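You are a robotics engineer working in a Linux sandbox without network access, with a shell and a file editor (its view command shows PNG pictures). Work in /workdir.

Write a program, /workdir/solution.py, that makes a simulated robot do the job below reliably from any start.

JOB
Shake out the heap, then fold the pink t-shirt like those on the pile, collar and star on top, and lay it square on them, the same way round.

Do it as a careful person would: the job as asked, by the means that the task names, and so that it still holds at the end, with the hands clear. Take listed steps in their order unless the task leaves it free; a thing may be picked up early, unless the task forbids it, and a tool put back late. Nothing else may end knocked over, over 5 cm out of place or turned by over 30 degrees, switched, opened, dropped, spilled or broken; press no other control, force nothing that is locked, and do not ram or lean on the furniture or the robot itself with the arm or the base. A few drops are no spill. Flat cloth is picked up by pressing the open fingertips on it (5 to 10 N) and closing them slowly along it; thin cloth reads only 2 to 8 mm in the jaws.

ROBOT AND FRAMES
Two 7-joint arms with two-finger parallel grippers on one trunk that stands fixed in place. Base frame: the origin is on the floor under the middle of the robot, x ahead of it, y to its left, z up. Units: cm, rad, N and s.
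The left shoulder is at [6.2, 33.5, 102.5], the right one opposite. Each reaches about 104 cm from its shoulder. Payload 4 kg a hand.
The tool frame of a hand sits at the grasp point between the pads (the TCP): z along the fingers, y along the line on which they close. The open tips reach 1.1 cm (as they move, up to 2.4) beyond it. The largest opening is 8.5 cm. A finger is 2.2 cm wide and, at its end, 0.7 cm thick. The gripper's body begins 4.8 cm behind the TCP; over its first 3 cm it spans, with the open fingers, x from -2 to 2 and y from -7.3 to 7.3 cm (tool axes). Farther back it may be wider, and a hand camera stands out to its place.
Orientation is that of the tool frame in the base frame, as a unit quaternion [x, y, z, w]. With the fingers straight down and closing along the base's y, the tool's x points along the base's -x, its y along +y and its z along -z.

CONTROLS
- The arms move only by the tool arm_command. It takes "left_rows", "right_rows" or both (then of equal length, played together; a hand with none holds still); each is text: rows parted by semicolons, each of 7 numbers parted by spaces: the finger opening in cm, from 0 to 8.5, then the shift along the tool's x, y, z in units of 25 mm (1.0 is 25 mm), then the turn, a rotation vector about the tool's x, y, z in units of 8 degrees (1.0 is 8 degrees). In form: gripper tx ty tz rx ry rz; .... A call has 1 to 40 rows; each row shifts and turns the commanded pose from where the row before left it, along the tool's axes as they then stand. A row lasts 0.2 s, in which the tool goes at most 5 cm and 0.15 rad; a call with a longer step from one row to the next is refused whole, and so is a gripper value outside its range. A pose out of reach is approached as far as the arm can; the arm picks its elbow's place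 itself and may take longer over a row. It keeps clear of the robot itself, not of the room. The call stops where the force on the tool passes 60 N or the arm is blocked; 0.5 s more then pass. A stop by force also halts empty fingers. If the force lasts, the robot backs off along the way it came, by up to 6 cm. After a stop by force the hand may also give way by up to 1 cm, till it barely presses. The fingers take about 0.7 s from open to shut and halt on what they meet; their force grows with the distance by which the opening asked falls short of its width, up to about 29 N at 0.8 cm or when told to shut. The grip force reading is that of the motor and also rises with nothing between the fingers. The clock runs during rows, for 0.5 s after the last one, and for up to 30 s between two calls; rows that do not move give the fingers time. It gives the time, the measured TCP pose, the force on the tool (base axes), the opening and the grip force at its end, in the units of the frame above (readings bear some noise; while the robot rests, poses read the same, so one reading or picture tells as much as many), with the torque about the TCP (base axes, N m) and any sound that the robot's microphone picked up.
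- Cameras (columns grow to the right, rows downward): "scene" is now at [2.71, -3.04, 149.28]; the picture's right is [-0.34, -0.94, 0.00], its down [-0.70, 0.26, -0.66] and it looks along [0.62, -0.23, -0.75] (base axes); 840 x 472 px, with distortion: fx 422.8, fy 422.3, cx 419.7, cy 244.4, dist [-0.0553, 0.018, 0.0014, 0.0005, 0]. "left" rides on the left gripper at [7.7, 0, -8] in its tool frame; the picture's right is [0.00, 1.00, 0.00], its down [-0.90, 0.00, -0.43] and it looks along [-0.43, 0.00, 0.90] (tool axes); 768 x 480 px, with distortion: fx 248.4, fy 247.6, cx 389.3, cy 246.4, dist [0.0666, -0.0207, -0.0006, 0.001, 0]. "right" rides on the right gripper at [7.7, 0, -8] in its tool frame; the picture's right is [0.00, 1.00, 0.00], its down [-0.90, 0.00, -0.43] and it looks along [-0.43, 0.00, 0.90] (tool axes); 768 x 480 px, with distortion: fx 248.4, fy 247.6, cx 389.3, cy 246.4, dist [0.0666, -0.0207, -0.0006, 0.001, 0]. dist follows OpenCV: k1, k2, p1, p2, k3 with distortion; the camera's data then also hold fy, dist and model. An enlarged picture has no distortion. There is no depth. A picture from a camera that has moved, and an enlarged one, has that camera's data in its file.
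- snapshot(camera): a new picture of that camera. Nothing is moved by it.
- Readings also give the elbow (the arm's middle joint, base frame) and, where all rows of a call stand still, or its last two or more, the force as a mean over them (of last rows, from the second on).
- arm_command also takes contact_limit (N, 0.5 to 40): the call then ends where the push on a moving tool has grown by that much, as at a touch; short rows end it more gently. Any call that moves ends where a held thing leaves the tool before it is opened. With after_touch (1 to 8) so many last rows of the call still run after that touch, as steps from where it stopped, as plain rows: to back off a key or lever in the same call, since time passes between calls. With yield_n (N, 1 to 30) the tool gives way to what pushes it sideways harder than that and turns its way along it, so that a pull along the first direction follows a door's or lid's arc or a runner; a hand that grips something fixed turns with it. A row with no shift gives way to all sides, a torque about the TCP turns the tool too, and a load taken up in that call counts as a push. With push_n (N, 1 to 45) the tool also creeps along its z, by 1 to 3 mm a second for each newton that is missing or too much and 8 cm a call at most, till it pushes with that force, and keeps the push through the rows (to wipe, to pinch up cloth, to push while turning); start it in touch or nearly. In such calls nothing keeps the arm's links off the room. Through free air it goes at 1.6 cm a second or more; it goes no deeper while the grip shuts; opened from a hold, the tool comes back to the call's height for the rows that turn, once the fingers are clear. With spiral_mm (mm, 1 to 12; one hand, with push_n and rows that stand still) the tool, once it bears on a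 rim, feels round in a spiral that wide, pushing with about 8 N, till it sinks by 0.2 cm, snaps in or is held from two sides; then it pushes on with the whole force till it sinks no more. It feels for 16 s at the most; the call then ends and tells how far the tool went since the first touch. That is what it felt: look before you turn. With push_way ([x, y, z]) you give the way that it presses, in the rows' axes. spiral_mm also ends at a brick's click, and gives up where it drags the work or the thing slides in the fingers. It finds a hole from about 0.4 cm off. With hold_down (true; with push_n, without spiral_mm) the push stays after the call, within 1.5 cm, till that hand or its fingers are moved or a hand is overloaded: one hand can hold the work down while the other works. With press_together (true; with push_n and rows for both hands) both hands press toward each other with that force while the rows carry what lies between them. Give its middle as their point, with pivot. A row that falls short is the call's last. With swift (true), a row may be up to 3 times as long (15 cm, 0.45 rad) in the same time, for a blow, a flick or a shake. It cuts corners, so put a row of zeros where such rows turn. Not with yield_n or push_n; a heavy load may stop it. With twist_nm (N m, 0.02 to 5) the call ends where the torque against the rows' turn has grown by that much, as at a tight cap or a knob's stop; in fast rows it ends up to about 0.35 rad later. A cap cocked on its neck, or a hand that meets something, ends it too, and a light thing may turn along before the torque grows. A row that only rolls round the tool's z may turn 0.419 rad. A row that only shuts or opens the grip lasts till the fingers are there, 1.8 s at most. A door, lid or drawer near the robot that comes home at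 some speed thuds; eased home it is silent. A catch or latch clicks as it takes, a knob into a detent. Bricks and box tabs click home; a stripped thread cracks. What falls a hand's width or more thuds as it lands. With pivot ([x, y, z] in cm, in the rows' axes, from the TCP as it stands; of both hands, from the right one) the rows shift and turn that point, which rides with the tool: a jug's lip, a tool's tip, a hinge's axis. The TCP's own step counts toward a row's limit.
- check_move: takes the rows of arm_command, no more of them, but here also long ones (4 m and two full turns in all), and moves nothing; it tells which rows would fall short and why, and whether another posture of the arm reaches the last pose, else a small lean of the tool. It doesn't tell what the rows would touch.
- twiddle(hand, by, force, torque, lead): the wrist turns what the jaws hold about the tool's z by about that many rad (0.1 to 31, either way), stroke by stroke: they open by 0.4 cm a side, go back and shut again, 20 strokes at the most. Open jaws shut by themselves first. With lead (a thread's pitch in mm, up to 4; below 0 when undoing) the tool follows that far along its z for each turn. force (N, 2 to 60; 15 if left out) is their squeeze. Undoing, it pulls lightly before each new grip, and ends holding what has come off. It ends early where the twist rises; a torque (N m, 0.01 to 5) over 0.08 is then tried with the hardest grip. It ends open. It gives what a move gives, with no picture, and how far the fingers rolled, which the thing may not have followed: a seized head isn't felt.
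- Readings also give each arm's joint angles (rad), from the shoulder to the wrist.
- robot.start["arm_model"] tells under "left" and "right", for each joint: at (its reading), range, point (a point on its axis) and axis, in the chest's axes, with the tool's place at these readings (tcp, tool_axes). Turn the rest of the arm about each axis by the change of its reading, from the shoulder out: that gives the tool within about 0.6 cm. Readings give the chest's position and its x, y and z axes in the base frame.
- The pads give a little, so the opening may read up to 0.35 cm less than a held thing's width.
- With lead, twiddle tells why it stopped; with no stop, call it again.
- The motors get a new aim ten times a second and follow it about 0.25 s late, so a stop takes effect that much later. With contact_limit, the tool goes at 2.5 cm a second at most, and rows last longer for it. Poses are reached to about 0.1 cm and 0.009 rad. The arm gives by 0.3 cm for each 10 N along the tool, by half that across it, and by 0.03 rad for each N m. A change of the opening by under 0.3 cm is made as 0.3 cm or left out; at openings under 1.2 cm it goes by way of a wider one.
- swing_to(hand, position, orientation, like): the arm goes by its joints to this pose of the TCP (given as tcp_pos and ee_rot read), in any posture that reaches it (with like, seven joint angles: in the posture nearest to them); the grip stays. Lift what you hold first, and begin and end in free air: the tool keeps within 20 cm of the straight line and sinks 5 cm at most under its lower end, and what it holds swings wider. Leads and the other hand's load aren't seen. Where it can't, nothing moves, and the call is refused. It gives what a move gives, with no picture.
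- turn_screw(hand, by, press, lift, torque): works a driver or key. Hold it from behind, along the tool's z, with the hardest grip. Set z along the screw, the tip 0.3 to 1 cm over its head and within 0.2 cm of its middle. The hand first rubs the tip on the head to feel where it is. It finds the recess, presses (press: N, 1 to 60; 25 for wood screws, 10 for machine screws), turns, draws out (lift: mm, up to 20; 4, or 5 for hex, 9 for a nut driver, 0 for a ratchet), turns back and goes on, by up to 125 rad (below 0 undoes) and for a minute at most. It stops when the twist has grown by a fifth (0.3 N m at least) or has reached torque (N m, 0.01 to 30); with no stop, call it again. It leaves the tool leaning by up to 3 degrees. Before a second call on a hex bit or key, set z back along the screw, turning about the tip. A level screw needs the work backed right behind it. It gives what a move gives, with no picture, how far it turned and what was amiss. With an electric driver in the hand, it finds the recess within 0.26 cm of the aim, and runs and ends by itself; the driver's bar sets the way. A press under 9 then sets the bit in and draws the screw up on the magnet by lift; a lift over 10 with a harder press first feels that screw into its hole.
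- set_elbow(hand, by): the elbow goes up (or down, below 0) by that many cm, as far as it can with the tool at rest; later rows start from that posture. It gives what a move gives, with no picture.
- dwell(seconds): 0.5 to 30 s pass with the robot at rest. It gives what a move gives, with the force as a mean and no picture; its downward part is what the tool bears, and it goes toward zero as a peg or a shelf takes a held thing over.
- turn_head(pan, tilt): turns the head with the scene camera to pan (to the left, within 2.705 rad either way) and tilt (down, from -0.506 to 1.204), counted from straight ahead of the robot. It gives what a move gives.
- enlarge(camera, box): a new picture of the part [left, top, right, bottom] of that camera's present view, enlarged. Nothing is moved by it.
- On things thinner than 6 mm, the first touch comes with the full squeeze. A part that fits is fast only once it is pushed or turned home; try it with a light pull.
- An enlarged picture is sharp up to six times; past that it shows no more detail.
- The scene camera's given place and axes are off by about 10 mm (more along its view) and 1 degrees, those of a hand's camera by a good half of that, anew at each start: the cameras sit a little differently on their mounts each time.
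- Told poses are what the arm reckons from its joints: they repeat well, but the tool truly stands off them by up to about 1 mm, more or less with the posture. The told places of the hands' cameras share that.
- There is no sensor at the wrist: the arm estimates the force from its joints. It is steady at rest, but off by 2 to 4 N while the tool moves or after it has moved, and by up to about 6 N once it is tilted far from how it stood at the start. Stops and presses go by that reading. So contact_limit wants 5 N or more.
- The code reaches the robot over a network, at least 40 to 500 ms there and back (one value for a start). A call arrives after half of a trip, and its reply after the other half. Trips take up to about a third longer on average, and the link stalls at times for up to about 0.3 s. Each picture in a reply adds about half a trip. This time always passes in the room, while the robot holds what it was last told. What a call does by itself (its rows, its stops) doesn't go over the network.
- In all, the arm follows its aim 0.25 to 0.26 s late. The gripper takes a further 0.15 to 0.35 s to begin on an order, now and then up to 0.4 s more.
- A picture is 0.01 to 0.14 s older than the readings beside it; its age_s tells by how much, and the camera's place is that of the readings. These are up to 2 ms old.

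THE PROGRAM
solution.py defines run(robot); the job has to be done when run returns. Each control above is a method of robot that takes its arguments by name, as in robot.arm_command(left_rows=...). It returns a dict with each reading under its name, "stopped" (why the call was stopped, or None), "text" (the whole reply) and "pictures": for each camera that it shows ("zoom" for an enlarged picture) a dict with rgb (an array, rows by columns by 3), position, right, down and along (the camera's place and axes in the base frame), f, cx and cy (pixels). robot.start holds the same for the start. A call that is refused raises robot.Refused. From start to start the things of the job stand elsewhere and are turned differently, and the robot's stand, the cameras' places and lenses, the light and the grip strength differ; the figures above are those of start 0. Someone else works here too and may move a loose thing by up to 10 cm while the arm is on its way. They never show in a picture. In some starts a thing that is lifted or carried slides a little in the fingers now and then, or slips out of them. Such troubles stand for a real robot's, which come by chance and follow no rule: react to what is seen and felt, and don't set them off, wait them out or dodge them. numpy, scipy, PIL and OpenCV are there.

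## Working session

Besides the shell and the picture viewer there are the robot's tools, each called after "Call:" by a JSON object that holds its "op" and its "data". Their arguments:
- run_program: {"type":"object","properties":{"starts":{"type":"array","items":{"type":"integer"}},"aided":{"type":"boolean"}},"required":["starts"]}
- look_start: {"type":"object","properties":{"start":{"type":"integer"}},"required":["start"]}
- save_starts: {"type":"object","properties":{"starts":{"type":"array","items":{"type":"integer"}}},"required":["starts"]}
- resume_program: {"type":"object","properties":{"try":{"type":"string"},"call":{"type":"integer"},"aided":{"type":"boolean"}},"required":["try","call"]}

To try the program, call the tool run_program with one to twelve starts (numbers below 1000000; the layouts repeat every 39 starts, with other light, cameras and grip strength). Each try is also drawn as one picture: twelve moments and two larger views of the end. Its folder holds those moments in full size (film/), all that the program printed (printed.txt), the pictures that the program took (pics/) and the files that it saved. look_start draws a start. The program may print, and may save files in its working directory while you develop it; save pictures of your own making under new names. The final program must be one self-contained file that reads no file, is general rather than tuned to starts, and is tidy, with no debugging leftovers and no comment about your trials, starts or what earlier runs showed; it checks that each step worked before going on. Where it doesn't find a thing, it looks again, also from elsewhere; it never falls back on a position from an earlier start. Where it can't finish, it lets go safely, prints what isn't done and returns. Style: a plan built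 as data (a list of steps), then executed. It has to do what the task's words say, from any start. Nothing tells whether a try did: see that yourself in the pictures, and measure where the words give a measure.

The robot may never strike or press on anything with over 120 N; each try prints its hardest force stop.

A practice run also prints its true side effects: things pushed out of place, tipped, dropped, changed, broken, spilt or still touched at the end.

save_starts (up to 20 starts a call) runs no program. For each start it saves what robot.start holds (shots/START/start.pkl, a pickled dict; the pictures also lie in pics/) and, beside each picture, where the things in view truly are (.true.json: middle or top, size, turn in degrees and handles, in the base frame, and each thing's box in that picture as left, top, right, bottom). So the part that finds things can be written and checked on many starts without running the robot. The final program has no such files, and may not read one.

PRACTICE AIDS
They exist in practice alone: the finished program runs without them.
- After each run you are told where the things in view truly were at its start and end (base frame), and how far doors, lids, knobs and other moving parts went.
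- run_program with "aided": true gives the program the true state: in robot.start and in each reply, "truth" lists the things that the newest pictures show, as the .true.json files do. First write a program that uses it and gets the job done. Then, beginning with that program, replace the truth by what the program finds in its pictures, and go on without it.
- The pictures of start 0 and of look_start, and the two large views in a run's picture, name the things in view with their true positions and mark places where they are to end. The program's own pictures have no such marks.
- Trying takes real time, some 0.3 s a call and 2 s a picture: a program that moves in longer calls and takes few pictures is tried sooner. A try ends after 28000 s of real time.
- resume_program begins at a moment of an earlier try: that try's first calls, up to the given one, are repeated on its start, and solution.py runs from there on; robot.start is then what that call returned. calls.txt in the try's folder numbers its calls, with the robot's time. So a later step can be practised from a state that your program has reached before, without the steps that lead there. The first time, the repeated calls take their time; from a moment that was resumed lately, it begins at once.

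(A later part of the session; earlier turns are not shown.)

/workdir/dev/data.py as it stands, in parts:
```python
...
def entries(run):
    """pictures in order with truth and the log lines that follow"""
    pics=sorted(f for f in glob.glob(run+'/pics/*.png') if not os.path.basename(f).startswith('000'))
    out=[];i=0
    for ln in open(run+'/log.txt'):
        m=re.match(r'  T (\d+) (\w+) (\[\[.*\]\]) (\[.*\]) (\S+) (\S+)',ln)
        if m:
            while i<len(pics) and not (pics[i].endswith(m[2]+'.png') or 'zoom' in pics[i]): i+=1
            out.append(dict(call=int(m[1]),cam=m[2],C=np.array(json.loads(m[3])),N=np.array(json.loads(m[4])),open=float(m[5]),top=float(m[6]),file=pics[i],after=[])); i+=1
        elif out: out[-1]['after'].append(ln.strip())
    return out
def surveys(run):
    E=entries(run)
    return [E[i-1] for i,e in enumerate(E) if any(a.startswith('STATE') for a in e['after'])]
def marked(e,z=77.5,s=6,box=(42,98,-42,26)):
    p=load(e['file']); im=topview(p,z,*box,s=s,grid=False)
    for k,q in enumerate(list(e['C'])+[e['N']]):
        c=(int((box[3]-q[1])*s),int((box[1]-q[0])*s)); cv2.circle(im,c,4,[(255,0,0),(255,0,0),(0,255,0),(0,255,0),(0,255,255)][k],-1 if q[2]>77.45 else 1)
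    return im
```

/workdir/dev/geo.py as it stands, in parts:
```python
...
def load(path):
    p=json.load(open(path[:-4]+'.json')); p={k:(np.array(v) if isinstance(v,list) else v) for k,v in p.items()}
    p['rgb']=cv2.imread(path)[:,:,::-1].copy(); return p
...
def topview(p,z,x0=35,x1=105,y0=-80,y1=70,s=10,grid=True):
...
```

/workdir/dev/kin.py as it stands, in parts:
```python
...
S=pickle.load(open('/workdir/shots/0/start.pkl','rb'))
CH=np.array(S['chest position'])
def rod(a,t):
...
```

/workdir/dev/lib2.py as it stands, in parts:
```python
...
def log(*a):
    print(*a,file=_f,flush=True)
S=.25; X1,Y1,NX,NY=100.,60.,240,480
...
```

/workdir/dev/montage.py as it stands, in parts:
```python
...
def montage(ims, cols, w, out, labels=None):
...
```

View /workdir/view/a.png

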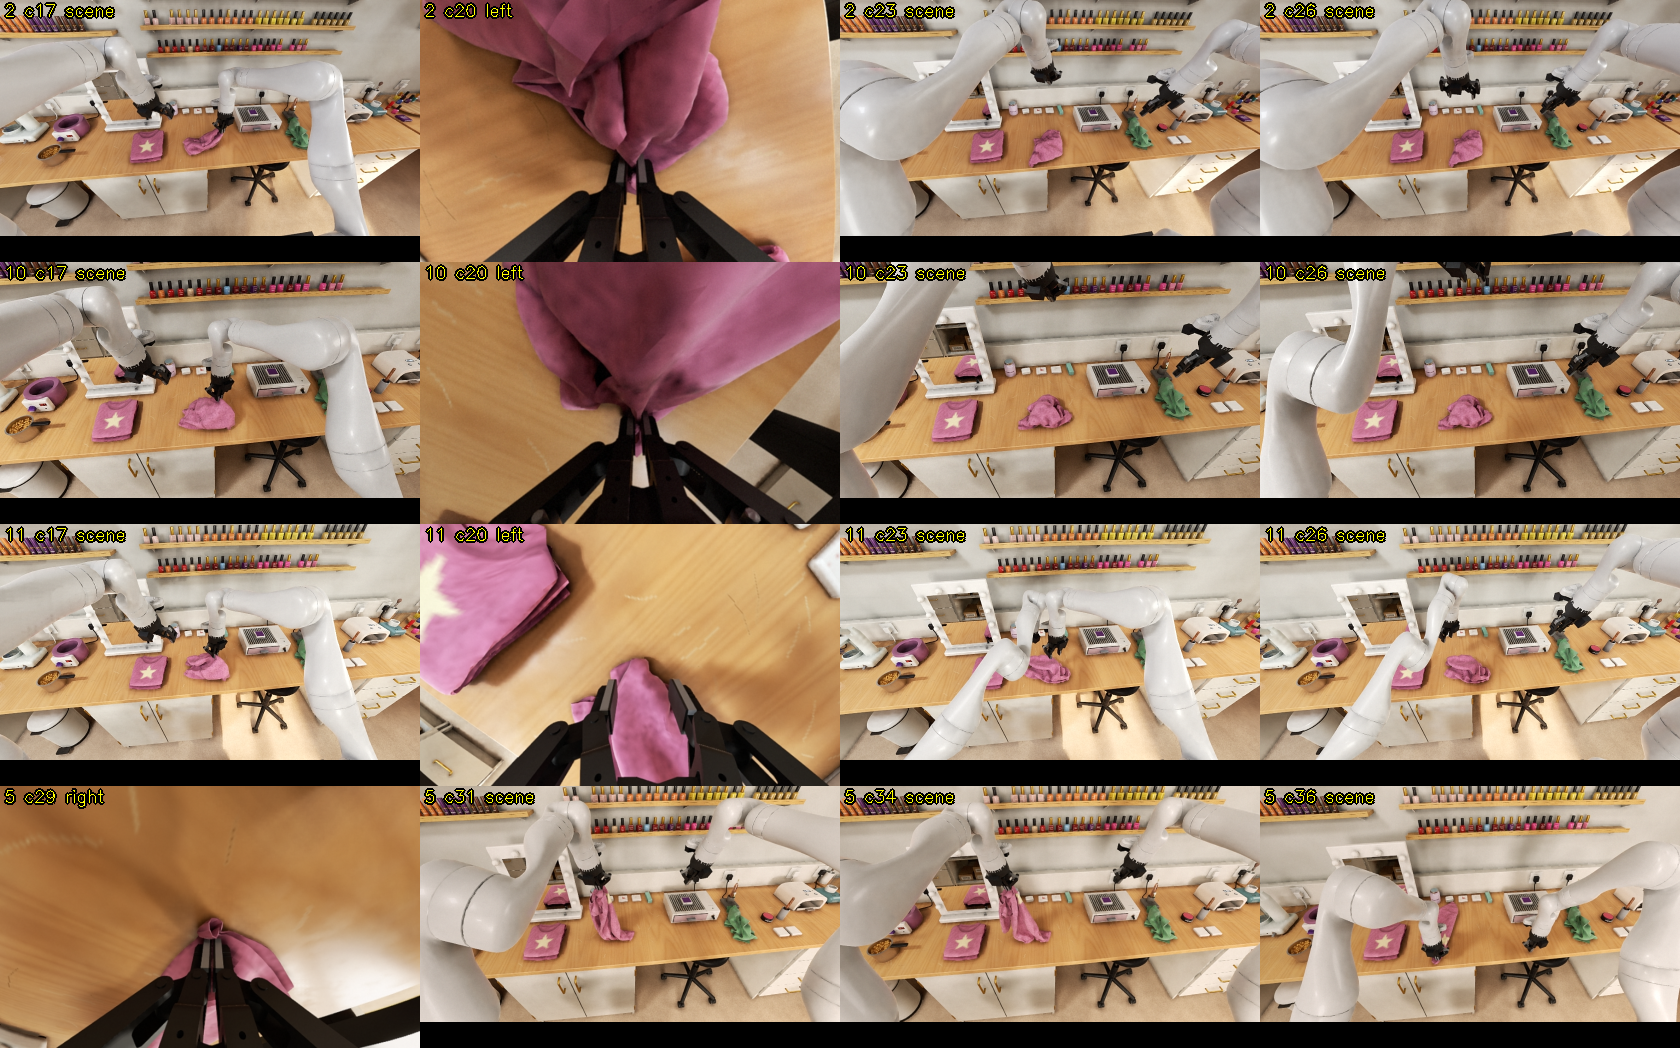

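```bash
cd /workdir && python3 - <<'E'
import sys; sys.path.insert(0,'dev')
from data import *; from montage import montage
ims=[];lab=[]
for s,k in ((7,0),(9,0),(1,2),(9,2),(8,1),(7,2)):
    e=surveys(f'runs/005_start{s}')[k]
    im=topview(load(e['file']),77.6,44,94,-36,20,s=11)
    ims.append(im); lab.append(f"{s}.{k}")
montage(ims,3,616,'view/a.png',lab)
E
```

```text
(no output)
```

View /workdir/view/a.png

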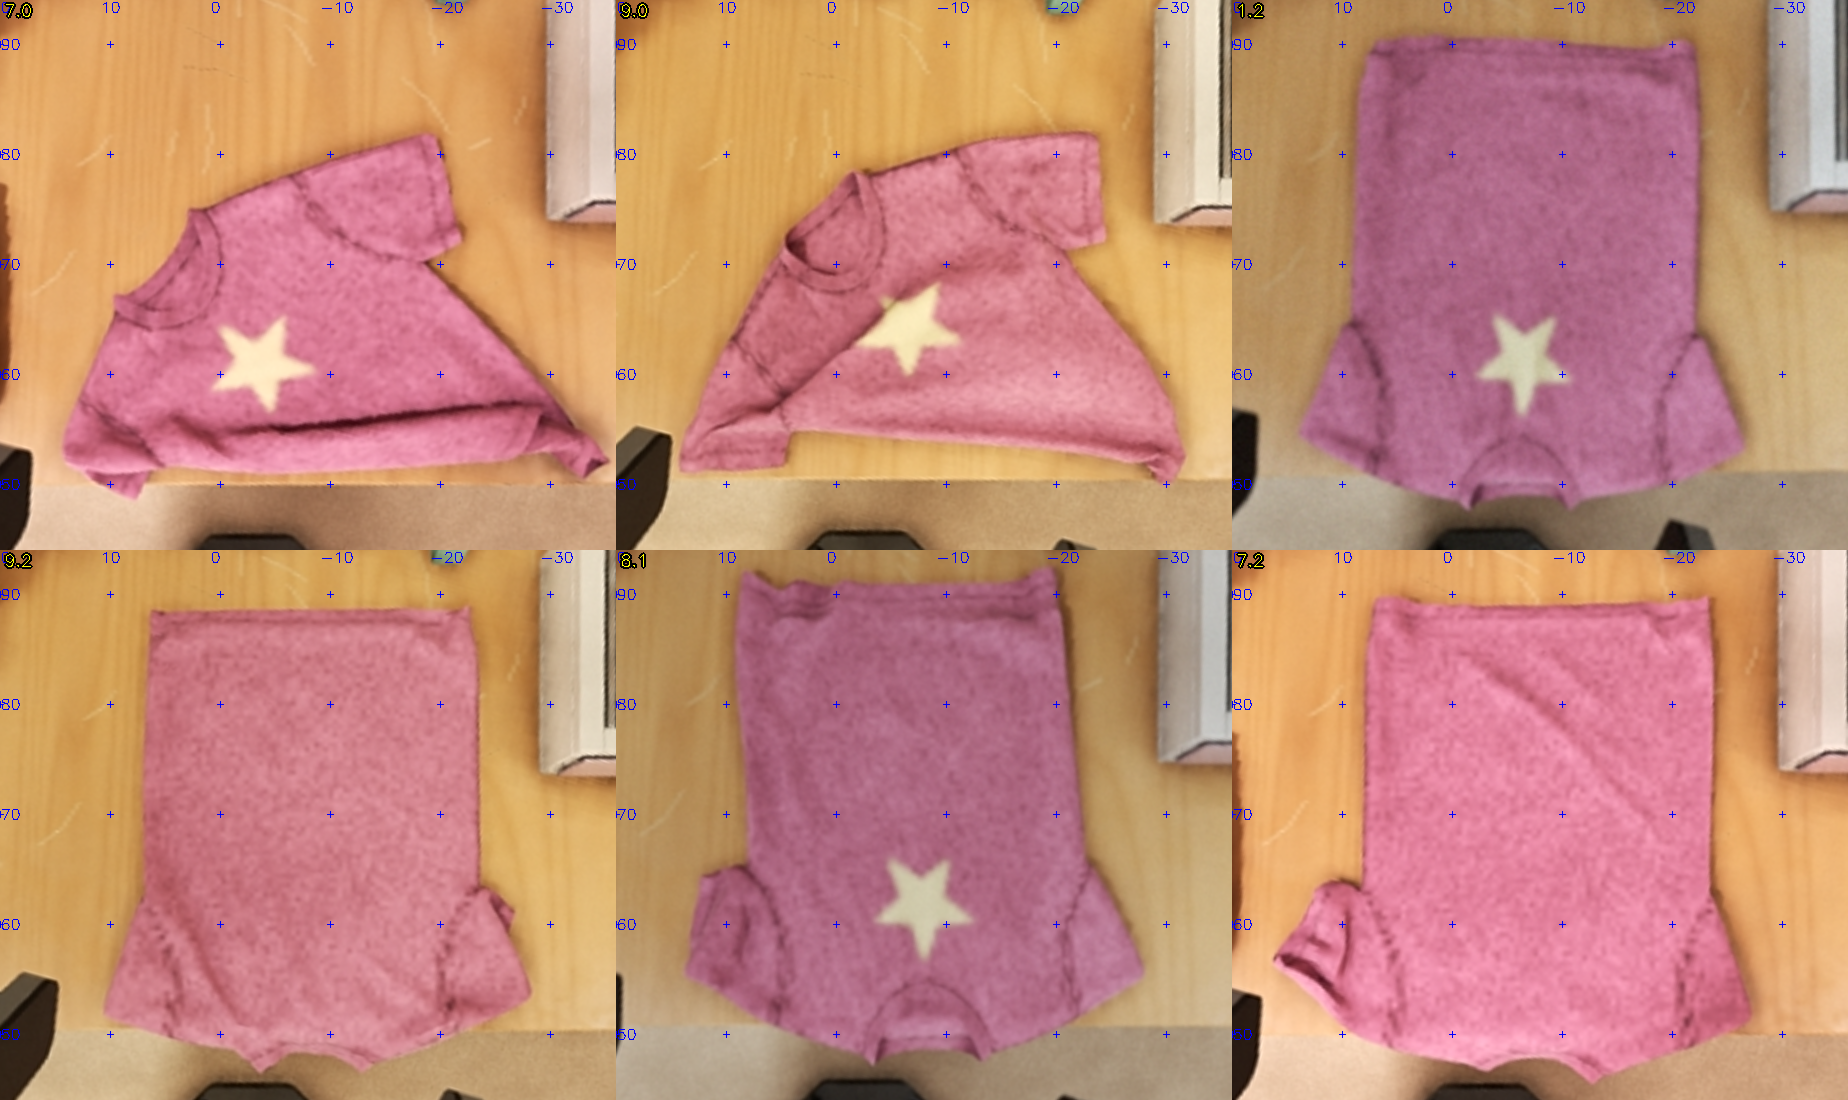

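```bash
cd /workdir
python3 - <<'E'
import sys; sys.path.insert(0,'dev')
from data import *; from montage import montage
ims=[];lab=[]
for s in range(12):
    E=entries(f'runs/005_start{s}')
    for i,e in enumerate(E):
        if any(a.startswith('strip tip') for a in e['after']):
            ims.append(marked(E[i-1],s=4,box=(46,90,-40,30))); lab.append(f"{s} c{e['call']}")
print(len(ims))
montage(ims,6,280,'view/a.png',lab)
E
```

```text
28
```

View /workdir/view/a.png

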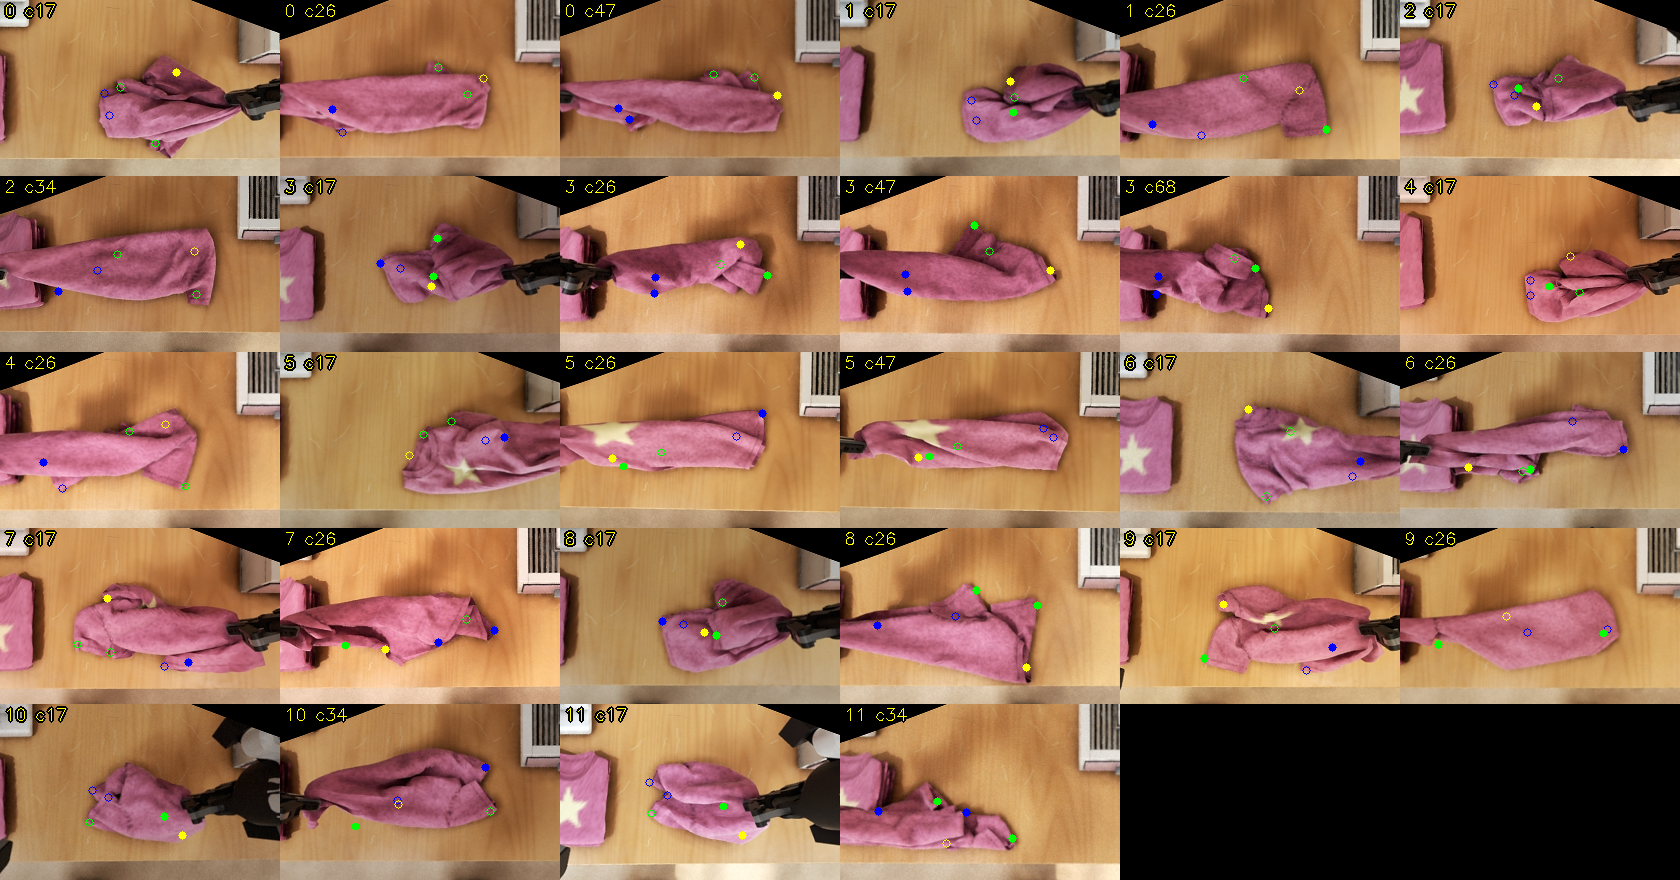

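```bash
cd /workdir && cat > dev/per.py <<'E'
import numpy as np, cv2
from scipy import ndimage, optimize
TABLE=77.0
CELL=0.25
GRID=np.stack(np.meshgrid(np.arange(40,100,CELL),np.arange(-60,60,CELL),indexing="ij"),-1)
def unit(v): return np.asarray(v,float)/max(np.linalg.norm(v),1e-9)
def way(deg): return np.array([np.cos(np.radians(deg)),np.sin(np.radians(deg))])
def bearing(v): return float(np.degrees(np.arctan2(v[1],v[0])))
def wrap(a): return (a+180)%360-180
def project(p,P):
    d=np.asarray(P,np.float32)-np.asarray(p['position'],np.float32)
    z=d@np.asarray(p['along'],np.float32); zz=np.maximum(z,1e-3); x=d@np.asarray(p['right'],np.float32)/zz; y=d@np.asarray(p['down'],np.float32)/zz
    k=p.get('dist'); r2=x*x+y*y; bad=(z<=1e-3)|(r2>3.6); r2=np.minimum(r2,4)
    if k is not None:
        s=1+k[0]*r2+k[1]*r2*r2
        x,y=x*s+2*k[2]*x*y+k[3]*(r2+2*x*x), y*s+k[2]*(r2+2*y*y)+2*k[3]*x*y
    return np.stack([np.where(bad,-1e4,p['cx']+p['f']*x),np.where(bad,-1e4,p['cy']+p.get('fy',p['f'])*y)],-1).astype(np.float32)
def rect(p,z):
    uv=project(p,np.dstack([GRID,np.full(GRID.shape[:2],z)])); return cv2.remap(p['rgb'],uv[...,0],uv[...,1],cv2.INTER_LINEAR)
def colours(rgb):
    hsv=cv2.cvtColor(cv2.GaussianBlur(rgb,(0,0),1).astype(np.float32)/255,cv2.COLOR_RGB2HSV)
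    h=(hsv[...,0]+180)%360-180
    return (h>-55)&(h<6)&(hsv[...,1]>.22)&(hsv[...,2]>.12),hsv
def disc(r): n=2*int(r/CELL)+1; return cv2.getStructuringElement(cv2.MORPH_ELLIPSE,(n,n))
def largest(m):
    lab,k=ndimage.label(m); return lab==1+np.argmax(np.bincount(lab.ravel())[1:]) if k else m
def sil(p,pile_y):
    rgb=rect(p,TABLE+.5); pink,hsv=colours(rgb); X,Y=GRID[...,0],GRID[...,1]
    pink&=(X<96)&~((X>73)&(Y<-29.5))&~((Y>pile_y-11)&(X<82))
    pink=largest(ndimage.binary_opening(pink,disc(.3)))
    return ndimage.binary_fill_holes(pink),pink,hsv,rgb
class Shape:
    def __init__(s,m):
        s.mask=m; s.pts=GRID[m]; s.area=m.sum()*CELL**2
        s.depth=(ndimage.distance_transform_edt(m)-ndimage.distance_transform_edt(~m)-np.where(m,.5,-.5))*CELL
        c=max(cv2.findContours(m.astype(np.uint8),cv2.RETR_EXTERNAL,cv2.CHAIN_APPROX_NONE)[0],key=len)[:,0]
        s.rim=GRID[c[:,1],c[:,0]]
    def inside(s,P):
        return ndimage.map_coordinates(s.depth,np.moveaxis((np.asarray(P)-GRID[0,0])/CELL,-1,0),order=1,mode='nearest')
    def match(s,line,body):
        def misfit(pose):
            pose=np.atleast_2d(pose); c,n=np.cos(pose[:,2:]/20),np.sin(pose[:,2:]/20)
            put=lambda Q: np.stack([pose[:,:1]+c*Q[:,0]-n*Q[:,1],pose[:,1:2]+n*Q[:,0]+c*Q[:,1]],-1)
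            return np.minimum(abs(s.inside(put(line))),3).mean(1)+np.clip(1-s.inside(put(body)),0,3).mean(1)
        ang=np.radians(np.arange(0,360,6.)); a=line[len(line)//2]
        off=np.stack([np.cos(ang)*a[0]-np.sin(ang)*a[1],np.sin(ang)*a[0]+np.cos(ang)*a[1]],-1)
        poses=np.concatenate([np.c_[q-off,ang*20] for q in s.rim[::5]])
        best=[]
        for q in poses[np.argsort(misfit(poses))[:40]]:
            if len(best)<3 and all(np.linalg.norm(q-b[1])>5 for b in best):
                r=optimize.minimize(lambda v:misfit(v)[0],q,method='Nelder-Mead',options=dict(initial_simplex=q+np.vstack([np.zeros(3),np.eye(3)]),xatol=.05,fatol=.002))
                best.append((r.fun,r.x))
        f,q=min(best,key=lambda b:b[0]); c,n=np.cos(q[2]/20),np.sin(q[2]/20)
        return f,(lambda P:q[:2]+np.asarray(P)@np.array([[c,n],[-n,c]]))
def trace(corners,step=1.5):
    c=np.array(corners,float)
    return np.concatenate([np.linspace(a,b,max(1,round(np.linalg.norm(b-a)/step)),endpoint=False) for a,b in zip(c,c[1:])]+[c[-1:]])
def patch(d,v): return np.array([(a,b) for a in d for b in v],float)
# shirt axes: (down from collar tips, across)
HEM=(trace([(30,-15.3),(44.5,-15.3),(44.5,15.3),(30,15.3)]),patch((27,32,37,42),(-12,-6,0,6,12)))
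def top(s): return (trace([(5.5,-15*s),(.3,-5.2*s),(1.4,-2*s),(1.4,2*s),(.3,5.2*s),(4.6,13.6*s),(11.5,24.7*s),(19.8,19*s),(18.6,15.5*s),(26,15.5*s)],1.2),np.vstack([patch((7,11),(-10,-5,0,5,10)),patch((15,19),(0,6*s,12*s))]))
GABLE=(trace([(7.5,-18),(4.6,-13.6),(.3,-5.2),(1.4,-2),(1.4,2),(.3,5.2),(4.6,13.6),(7.5,18)],1.0),patch((8,12),(-12,-6,0,6,12)))
E
cat > dev/tp.py <<'E'
import sys,time; sys.path.insert(0,'dev')
from data import *; from montage import montage
import per
ims=[];lab=[]
for s in range(12):
    run=f'runs/005_start{s}'; py=float(re.search(r'pile \[\s*\S+\s+([\d.]+)',open(run+'/log.txt').read())[1])
    for k,e in enumerate(surveys(run)):
        t=time.time(); m,pink,hsv,rgb=per.sil(load(e['file']),py); S=per.Shape(m)
        im=marked(e,s=4); out=[]
        for name,pat,col in (('hem',per.HEM,(255,0,0)),('top',min((per.top(1),per.top(-1)),key=lambda p:S.match(*p)[0]),(0,255,0)),('gable',per.GABLE,(0,255,255))):
            f,put=S.match(*pat)
            if name=='hem': Q=put([(44,-15),(44,15)]); err=min(np.linalg.norm(Q-e['C'][o,:2],axis=1).max() for o in ([0,1],[1,0]))
            else: err=np.linalg.norm(put([1.5,0])-e['N'][:2])
            out.append(f"{name} {f:.2f} e{err:4.1f}")
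            if f<.7:
                for q in put(pat[0]): cv2.circle(im,(int((26-q[1])*4),int((98-q[0])*4)),1,col,-1)
        print(f"{s}.{k} open {e['open']:.2f} area {S.area:.0f} star {(m&~pink).sum()/16:4.1f}",*out,f"{time.time()-t:.1f}s",sep=' | ')
        ims.append(im); lab.append(f"{s}.{k}")
montage(ims,7,272,'view/a.png',lab)
E
python3 dev/tp.py
```

```text
0.0 open 0.47 area 698 star  0.0 | hem 1.12 e40.3 | top 1.17 e23.0 | gable 1.03 e26.1 | 0.2s
0.1 open 0.48 area 717 star  0.0 | hem 1.04 e33.1 | top 1.21 e28.0 | gable 1.05 e14.0 | 0.2s
0.2 open 0.73 area 1101 star 32.2 | hem 0.81 e42.1 | top 0.92 e 2.4 | gable 0.57 e 3.9 | 0.2s
1.0 open 0.71 area 1069 star  0.0 | hem 0.97 e17.8 | top 0.25 e 1.3 | gable 0.15 e 0.5 | 0.2s
1.1 open 0.67 area 1009 star  0.0 | hem 0.21 e 2.2 | top 1.12 e11.5 | gable 0.95 e19.3 | 0.2s
1.2 open 0.89 area 1356 star 34.9 | hem 0.28 e 2.7 | top 0.71 e 5.5 | gable 0.67 e 3.8 | 0.2s
2.0 open 0.24 area 361 star  0.0 | hem 2.56 e18.3 | top 2.22 e 7.5 | gable 1.25 e15.6 | 0.1s
2.1 open 0.52 area 769 star  0.0 | hem 1.25 e29.2 | top 1.19 e20.2 | gable 0.74 e32.4 | 0.2s
2.2 open 0.81 area 1227 star 30.2 | hem 0.87 e 3.4 | top 0.65 e 4.8 | gable 0.35 e 1.7 | 0.2s
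3.0 open 0.24 area 357 star  1.1 | hem 2.04 e28.2 | top 2.18 e14.9 | gable 1.15 e 9.2 | 0.1s
3.1 open 0.36 area 507 star  0.0 | hem 1.89 e35.7 | top 1.70 e27.8 | gable 1.35 e18.7 | 0.1s
3.2 open 0.36 area 528 star  0.0 | hem 1.70 e35.8 | top 1.65 e25.9 | gable 1.23 e16.2 | 0.2s
4.0 open 0.56 area 846 star  0.0 | hem 1.04 e36.8 | top 0.48 e 2.2 | gable 0.47 e 6.5 | 0.2s
4.1 open 0.62 area 932 star 22.4 | hem 0.87 e28.5 | top 1.03 e 7.5 | gable 0.74 e34.4 | 0.2s
5.0 open 0.39 area 552 star  0.0 | hem 1.60 e31.0 | top 1.08 e16.0 | gable 0.51 e25.9 | 0.2s
5.1 open 0.54 area 806 star  0.8 | hem 1.02 e29.1 | top 0.98 e17.0 | gable 0.80 e15.7 | 0.2s
5.2 open 0.70 area 1090 star  0.0 | hem 0.95 e29.2 | top 1.19 e20.1 | gable 0.87 e16.4 | 0.2s
6.0 open 0.59 area 912 star 22.7 | hem 0.88 e32.5 | top 1.18 e 1.6 | gable 0.53 e12.5 | 0.2s
6.1 open 0.55 area 849 star  0.0 | hem 1.27 e27.4 | top 1.35 e20.4 | gable 1.18 e16.3 | 0.2s
6.2 open 0.85 area 1324 star 38.8 | hem 0.48 e 3.6 | top 0.58 e 5.4 | gable 0.28 e 0.5 | 0.2s
7.0 open 0.61 area 937 star 34.9 | hem 0.95 e18.2 | top 0.24 e 0.5 | gable 0.34 e 0.2 | 0.2s
7.1 open 0.64 area 965 star  0.0 | hem 0.24 e 0.8 | top 1.06 e15.5 | gable 1.07 e16.4 | 0.2s
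7.2 open 0.92 area 1412 star  0.0 | hem 0.30 e 0.6 | top 0.52 e 1.4 | gable 0.65 e10.0 | 0.2s
8.0 open 0.43 area 648 star  0.0 | hem 1.52 e28.3 | top 1.20 e11.3 | gable 0.96 e12.6 | 0.2s
8.1 open 0.87 area 1375 star 35.0 | hem 0.30 e 1.8 | top 0.44 e 0.6 | gable 0.31 e 0.5 | 0.2s
8.2 open 0.84 area 1318 star 35.9 | hem 0.27 e 2.6 | top 0.70 e 6.0 | gable 0.71 e 4.1 | 0.2s
9.0 open 0.64 area 889 star 40.4 | hem 1.16 e27.2 | top 0.35 e 1.9 | gable 0.39 e 7.9 | 0.2s
9.1 open 0.73 area 1012 star  0.0 | hem 0.17 e 1.2 | top 1.12 e17.7 | gable 1.00 e20.2 | 0.2s
9.2 open 0.88 area 1254 star  0.0 | hem 0.26 e 1.6 | top 0.68 e 5.3 | gable 0.53 e 0.2 | 0.2s
10.0 open 0.21 area 254 star  0.0 | hem 3.17 e17.7 | top 3.05 e 5.3 | gable 2.45 e 5.0 | 0.1s
10.1 open 0.67 area 925 star  0.0 | hem 0.32 e 3.6 | top 1.08 e10.1 | gable 0.84 e18.7 | 0.2s
10.2 open 0.86 area 1226 star  0.0 | hem 0.83 e 3.5 | top 0.34 e 2.7 | gable 0.10 e 0.8 | 0.2s
11.0 open 0.25 area 365 star  0.0 | hem 2.14 e26.6 | top 2.04 e19.5 | gable 0.71 e11.0 | 0.1s
11.1 open 0.54 area 788 star  0.0 | hem 1.02 e27.8 | top 0.27 e 0.1 | gable 0.27 e 0.6 | 0.2s
11.2 open 0.41 area 609 star  0.0 | hem 1.23 e27.5 | top 0.99 e12.8 | gable 0.77 e14.6 | 0.2s
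11.3 open 0.37 area 560 star  0.0 | hem 1.20 e28.5 | top 1.20 e14.8 | gable 0.85 e12.0 | 0.2s
```

```bash
cd /workdir && python3 -c "
import cv2,pickle,json;print(cv2.__version__,hasattr(cv2,'SIFT_create'))
s=pickle.load(open('shots/0/start.pkl','rb'));print([k for k in s]);print([j['range'] for j in (s['arm_model']['left']['joints'] if 'joints' in s['arm_model']['left'] else s['arm_model']['left'])]);print({k:v for k,v in s['pictures']['left'].items() if k!='rgb'})
print(json.load(open('runs/005_start1/pics/059_left.json')))"; cat dev/fake.py; cat dev/kin.py; grep -m1 -o '"make-up mirror"[^}]*}' -r shots/0/pics/*scene.true.json | head -3; python3 - <<'E'
import json,glob
D={}
for f in glob.glob('/workdir/shots/*/pics/*.true.json'):
    t=json.load(open(f)); t=t if isinstance(t,list) else t.get('things',t)
    for q in t:
        if 'size' in q and ('middle' in q): D.setdefault(q['name'],[]).append((q['middle'],q['size'],q.get('turn',q.get('turned'))))
import numpy as np
for k,v in D.items():
    M=np.array([a[0] for a in v])
    if M[:,0].max()<104 and abs(M[:,1]).min()<65 and M[:,2].max()>76: print(k,len(v),M.min(0),M.max(0),v[0][1:])
E
```

```text
4.12.0 True
['stopped', 'text', 'time_s', 'left_tcp_pos', 'left_ee_rot', 'left_contact_force', 'left_ft_torque', 'left_finger_gap', 'left_gripper_force', 'left_joint angles', 'left_elbow', 'right_tcp_pos', 'right_ee_rot', 'right_contact_force', 'right_ft_torque', 'right_finger_gap', 'right_gripper_force', 'right_joint angles', 'right_elbow', 'chest position', 'chest axes', 'head pan, tilt', 'pictures', 'arm_model']
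"""Kinematic stand-in (with IK) to catch coding and reach errors without the simulator."""
import pickle, json, copy, numpy as np, cv2
from scipy.spatial.transform import Rotation as Rot
import kin
def segd(a,b,c,d):
    t=np.linspace(0,1,12)[:,None]; return np.linalg.norm((a+(b-a)*t)[:,None]-(c+(d-c)*t)[None],axis=2).min()
class Fake:
    class Refused(Exception): pass
    def __init__(s,n=0,truth=None):
        s.start=pickle.load(open(f'/workdir/shots/{n}/start.pkl','rb')); s.start['truth']=json.load(open(f'/workdir/shots/{n}/pics/000_scene.true.json'))['things']
        s.r=copy.deepcopy(s.start); s.t=0; s.q={h:np.array(s.start[h+'_joint angles']) for h in('left','right')}; s.truth=truth
    def out(s):
        s.r['time_s']=round(s.t,1)
        if s.truth: s.r['truth']=[s.truth(s)]
        return dict(s.r)
    def caps(s,h):
        p,R,P,_=kin.fk(h,s.q[h]); z=R[:,2]; x=R[:,0]; y=R[:,1]
        return [(P[1],P[3],5.5),(P[3],P[5],5),(P[5],p-z*12,4.7),(p-z*7-y*4.5,p-z*7+y*4.5,2.5),(p-z*10,p-z*10+x*8,2.8),(p-z*5,p+z*1.5,1.5)]
    def arm_command(s,swift=False,**k):
        H=[h for h in('left','right') if h+'_rows' in k]
        rows={h:[list(map(float,x.split())) for x in k[h+'_rows'].split(';')] for h in H}
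        cmd={h:(np.array(s.r[h+'_tcp_pos']),Rot.from_quat(s.r[h+'_ee_rot'])) for h in H}
        n=len(rows[H[0]]); assert n<=40 and all(len(r)==n for r in rows.values()); worst=0; gap=99; q7={}
        for i in range(n):
            for h in H:
                r=rows[h][i]; p,R=cmd[h]; f=3 if swift else 1
                assert 0<=r[0]<=8.5 and np.linalg.norm(r[1:4])*2.5<=5*f+1e-3 and np.radians(np.linalg.norm(r[4:])*8)<=.15*f+1e-4,r
                p=p+R.apply(np.array(r[1:4])*2.5); R=R*Rot.from_rotvec(np.radians(np.array(r[4:])*8)); cmd[h]=(p,R)
                s.q[h],e=kin.ik(h,s.q[h],p,R,12)
                if s.q[h][5]<.4: q7[h]=(i,p.round(),s.q[h].round(2))
                if e>worst: worst=e; wh=(h,i,p.round(),s.q[h].round(2))
                s.r[h+'_tcp_pos']=list(p.round(2).tolist()); s.r[h+'_ee_rot']=list(R.as_quat()); s.r[h+'_finger_gap']=max(r[0],.3); s.r[h+'_joint angles']=s.q[h].round(3).tolist()
            gap=min(gap,min(segd(a,b,c,d)-r1-r2 for a,b,r1 in s.caps('left') for c,d,r2 in s.caps('right')))
        if worst>.3: print('   !!! IK',round(worst,1),wh)
        if q7: print('   !!! wrist',q7)
        if gap<3: print('   !!! arms gap',round(gap,1))
        s.t+=.6+.2*n; return s.out()
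    def __getattr__(s,n): return lambda **k: s.out()
import numpy as np, pickle
from scipy.spatial.transform import Rotation as Rot
S=pickle.load(open('/workdir/shots/0/start.pkl','rb'))
CH=np.array(S['chest position'])
def rod(a,t):
    K=np.array([[0,-a[2],a[1]],[a[2],0,-a[0]],[-a[1],a[0],0]]); return np.eye(3)+np.sin(t)*K+(1-np.cos(t))*K@K
def fk(h,q):
    m=S['arm_model'][h]; R=np.eye(3); t=np.zeros(3); P=[];A=[]
    for i in range(7):
        p=np.array(m['point'][i]); a=np.array(m['axis'][i]); a=a/np.linalg.norm(a)
        P.append(R@p+t+CH); A.append(R@a)
        Ri=rod(a,q[i]-m['at'][i]); t=t+R@(p-Ri@p); R=R@Ri
    return R@np.array(m['tcp'])+t+CH, R@np.array(m['tool_axes']).T, np.array(P),np.array(A)
def jac(h,q):
    p,R,P,A=fk(h,q); return p,R,P,np.vstack([np.cross(A,p-P).T/100,A.T])
def ik(h,q,pos,rot,it=60,lim=True):
    q=np.array(q,float); rg=np.array(S['arm_model'][h]['range'])
    for _ in range(it):
        p,R,P,J=jac(h,q)
        e=np.r_[(np.asarray(pos)-p)/100,Rot.from_matrix(rot.as_matrix()@R.T).as_rotvec()]
        if np.linalg.norm(e)<1e-4: break
        d=J.T@np.linalg.solve(J@J.T+(1e-4+.3*(e@e))*np.eye(6),e); d*=min(1,0.3/np.abs(d).max())
        q=q+d
        if lim: q=np.clip(q,rg[:,0]+.03,rg[:,1]-.03)
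    return q,np.linalg.norm(e[:3])*100+np.linalg.norm(e[3:])*30
def track(h,q,wps,lim=True,show=True):
    for pos,rot in wps:
        p,R,_,_=fk(h,q); r=Rot.from_matrix(R); dv=(r.inv()*rot).as_rotvec(); worst=0
        for k in np.linspace(0,1,16)[1:]:
            q,e=ik(h,q,p+(np.asarray(pos)-p)*k,r*Rot.from_rotvec(dv*k),10,lim); worst=max(worst,e)
        if show: print(h,np.round(pos),'q',q.round(2),'elbow',fk(h,q)[2][3].round(),'wrist',fk(h,q)[2][5].round(),'err %.1f worst %.1f'%(e,worst))
    return q
def frame(z,x):
    z=np.array(z,float); z/=np.linalg.norm(z); x=np.array(x,float); x-=z*(x@z); x/=np.linalg.norm(x)
    return Rot.from_matrix(np.stack([x,np.cross(z,x),z],1))
Q0={h:np.array(S['arm_model'][h]['at']) for h in('left','right')}Traceback (most recent call last):
  File "<string>", line 3, in <module>
    s=pickle.load(open('shots/0/start.pkl','rb'));print([k for k in s]);print([j['range'] for j in (s['arm_model']['left']['joints'] if 'joints' in s['arm_model']['left'] else s['arm_model']['left'])]);print({k:v for k,v in s['pictures']['left'].items() if k!='rgb'})
                                                                               ~^^^^^^^^^
TypeError: string indices must be integers, not 'str'
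```

```bash
cd /workdir; ls dev runs view | head -120; wc -l dev/*.py solution.py
```

```text
dev:
base.py
data.py
e1.py
e2.py
e3.py
fake.py
geo.py
kin.py
lib2.py
montage.py
per.py
t3.py
tp.py
vis.py

runs:
003_start0
004_start0
004_start5
004_start9
005_start0
005_start1
005_start10
005_start11
005_start2
005_start3
005_start4
005_start5
005_start6
005_start7
005_start8
005_start9

view:
a.png
b.png
   55 dev/base.py
   22 dev/data.py
   21 dev/e1.py
   57 dev/e2.py
  210 dev/e3.py
   38 dev/fake.py
   26 dev/geo.py
   36 dev/kin.py
   98 dev/lib2.py
   16 dev/montage.py
   62 dev/per.py
   17 dev/t3.py
   19 dev/tp.py
   33 dev/vis.py
  321 solution.py
 1031 total
```

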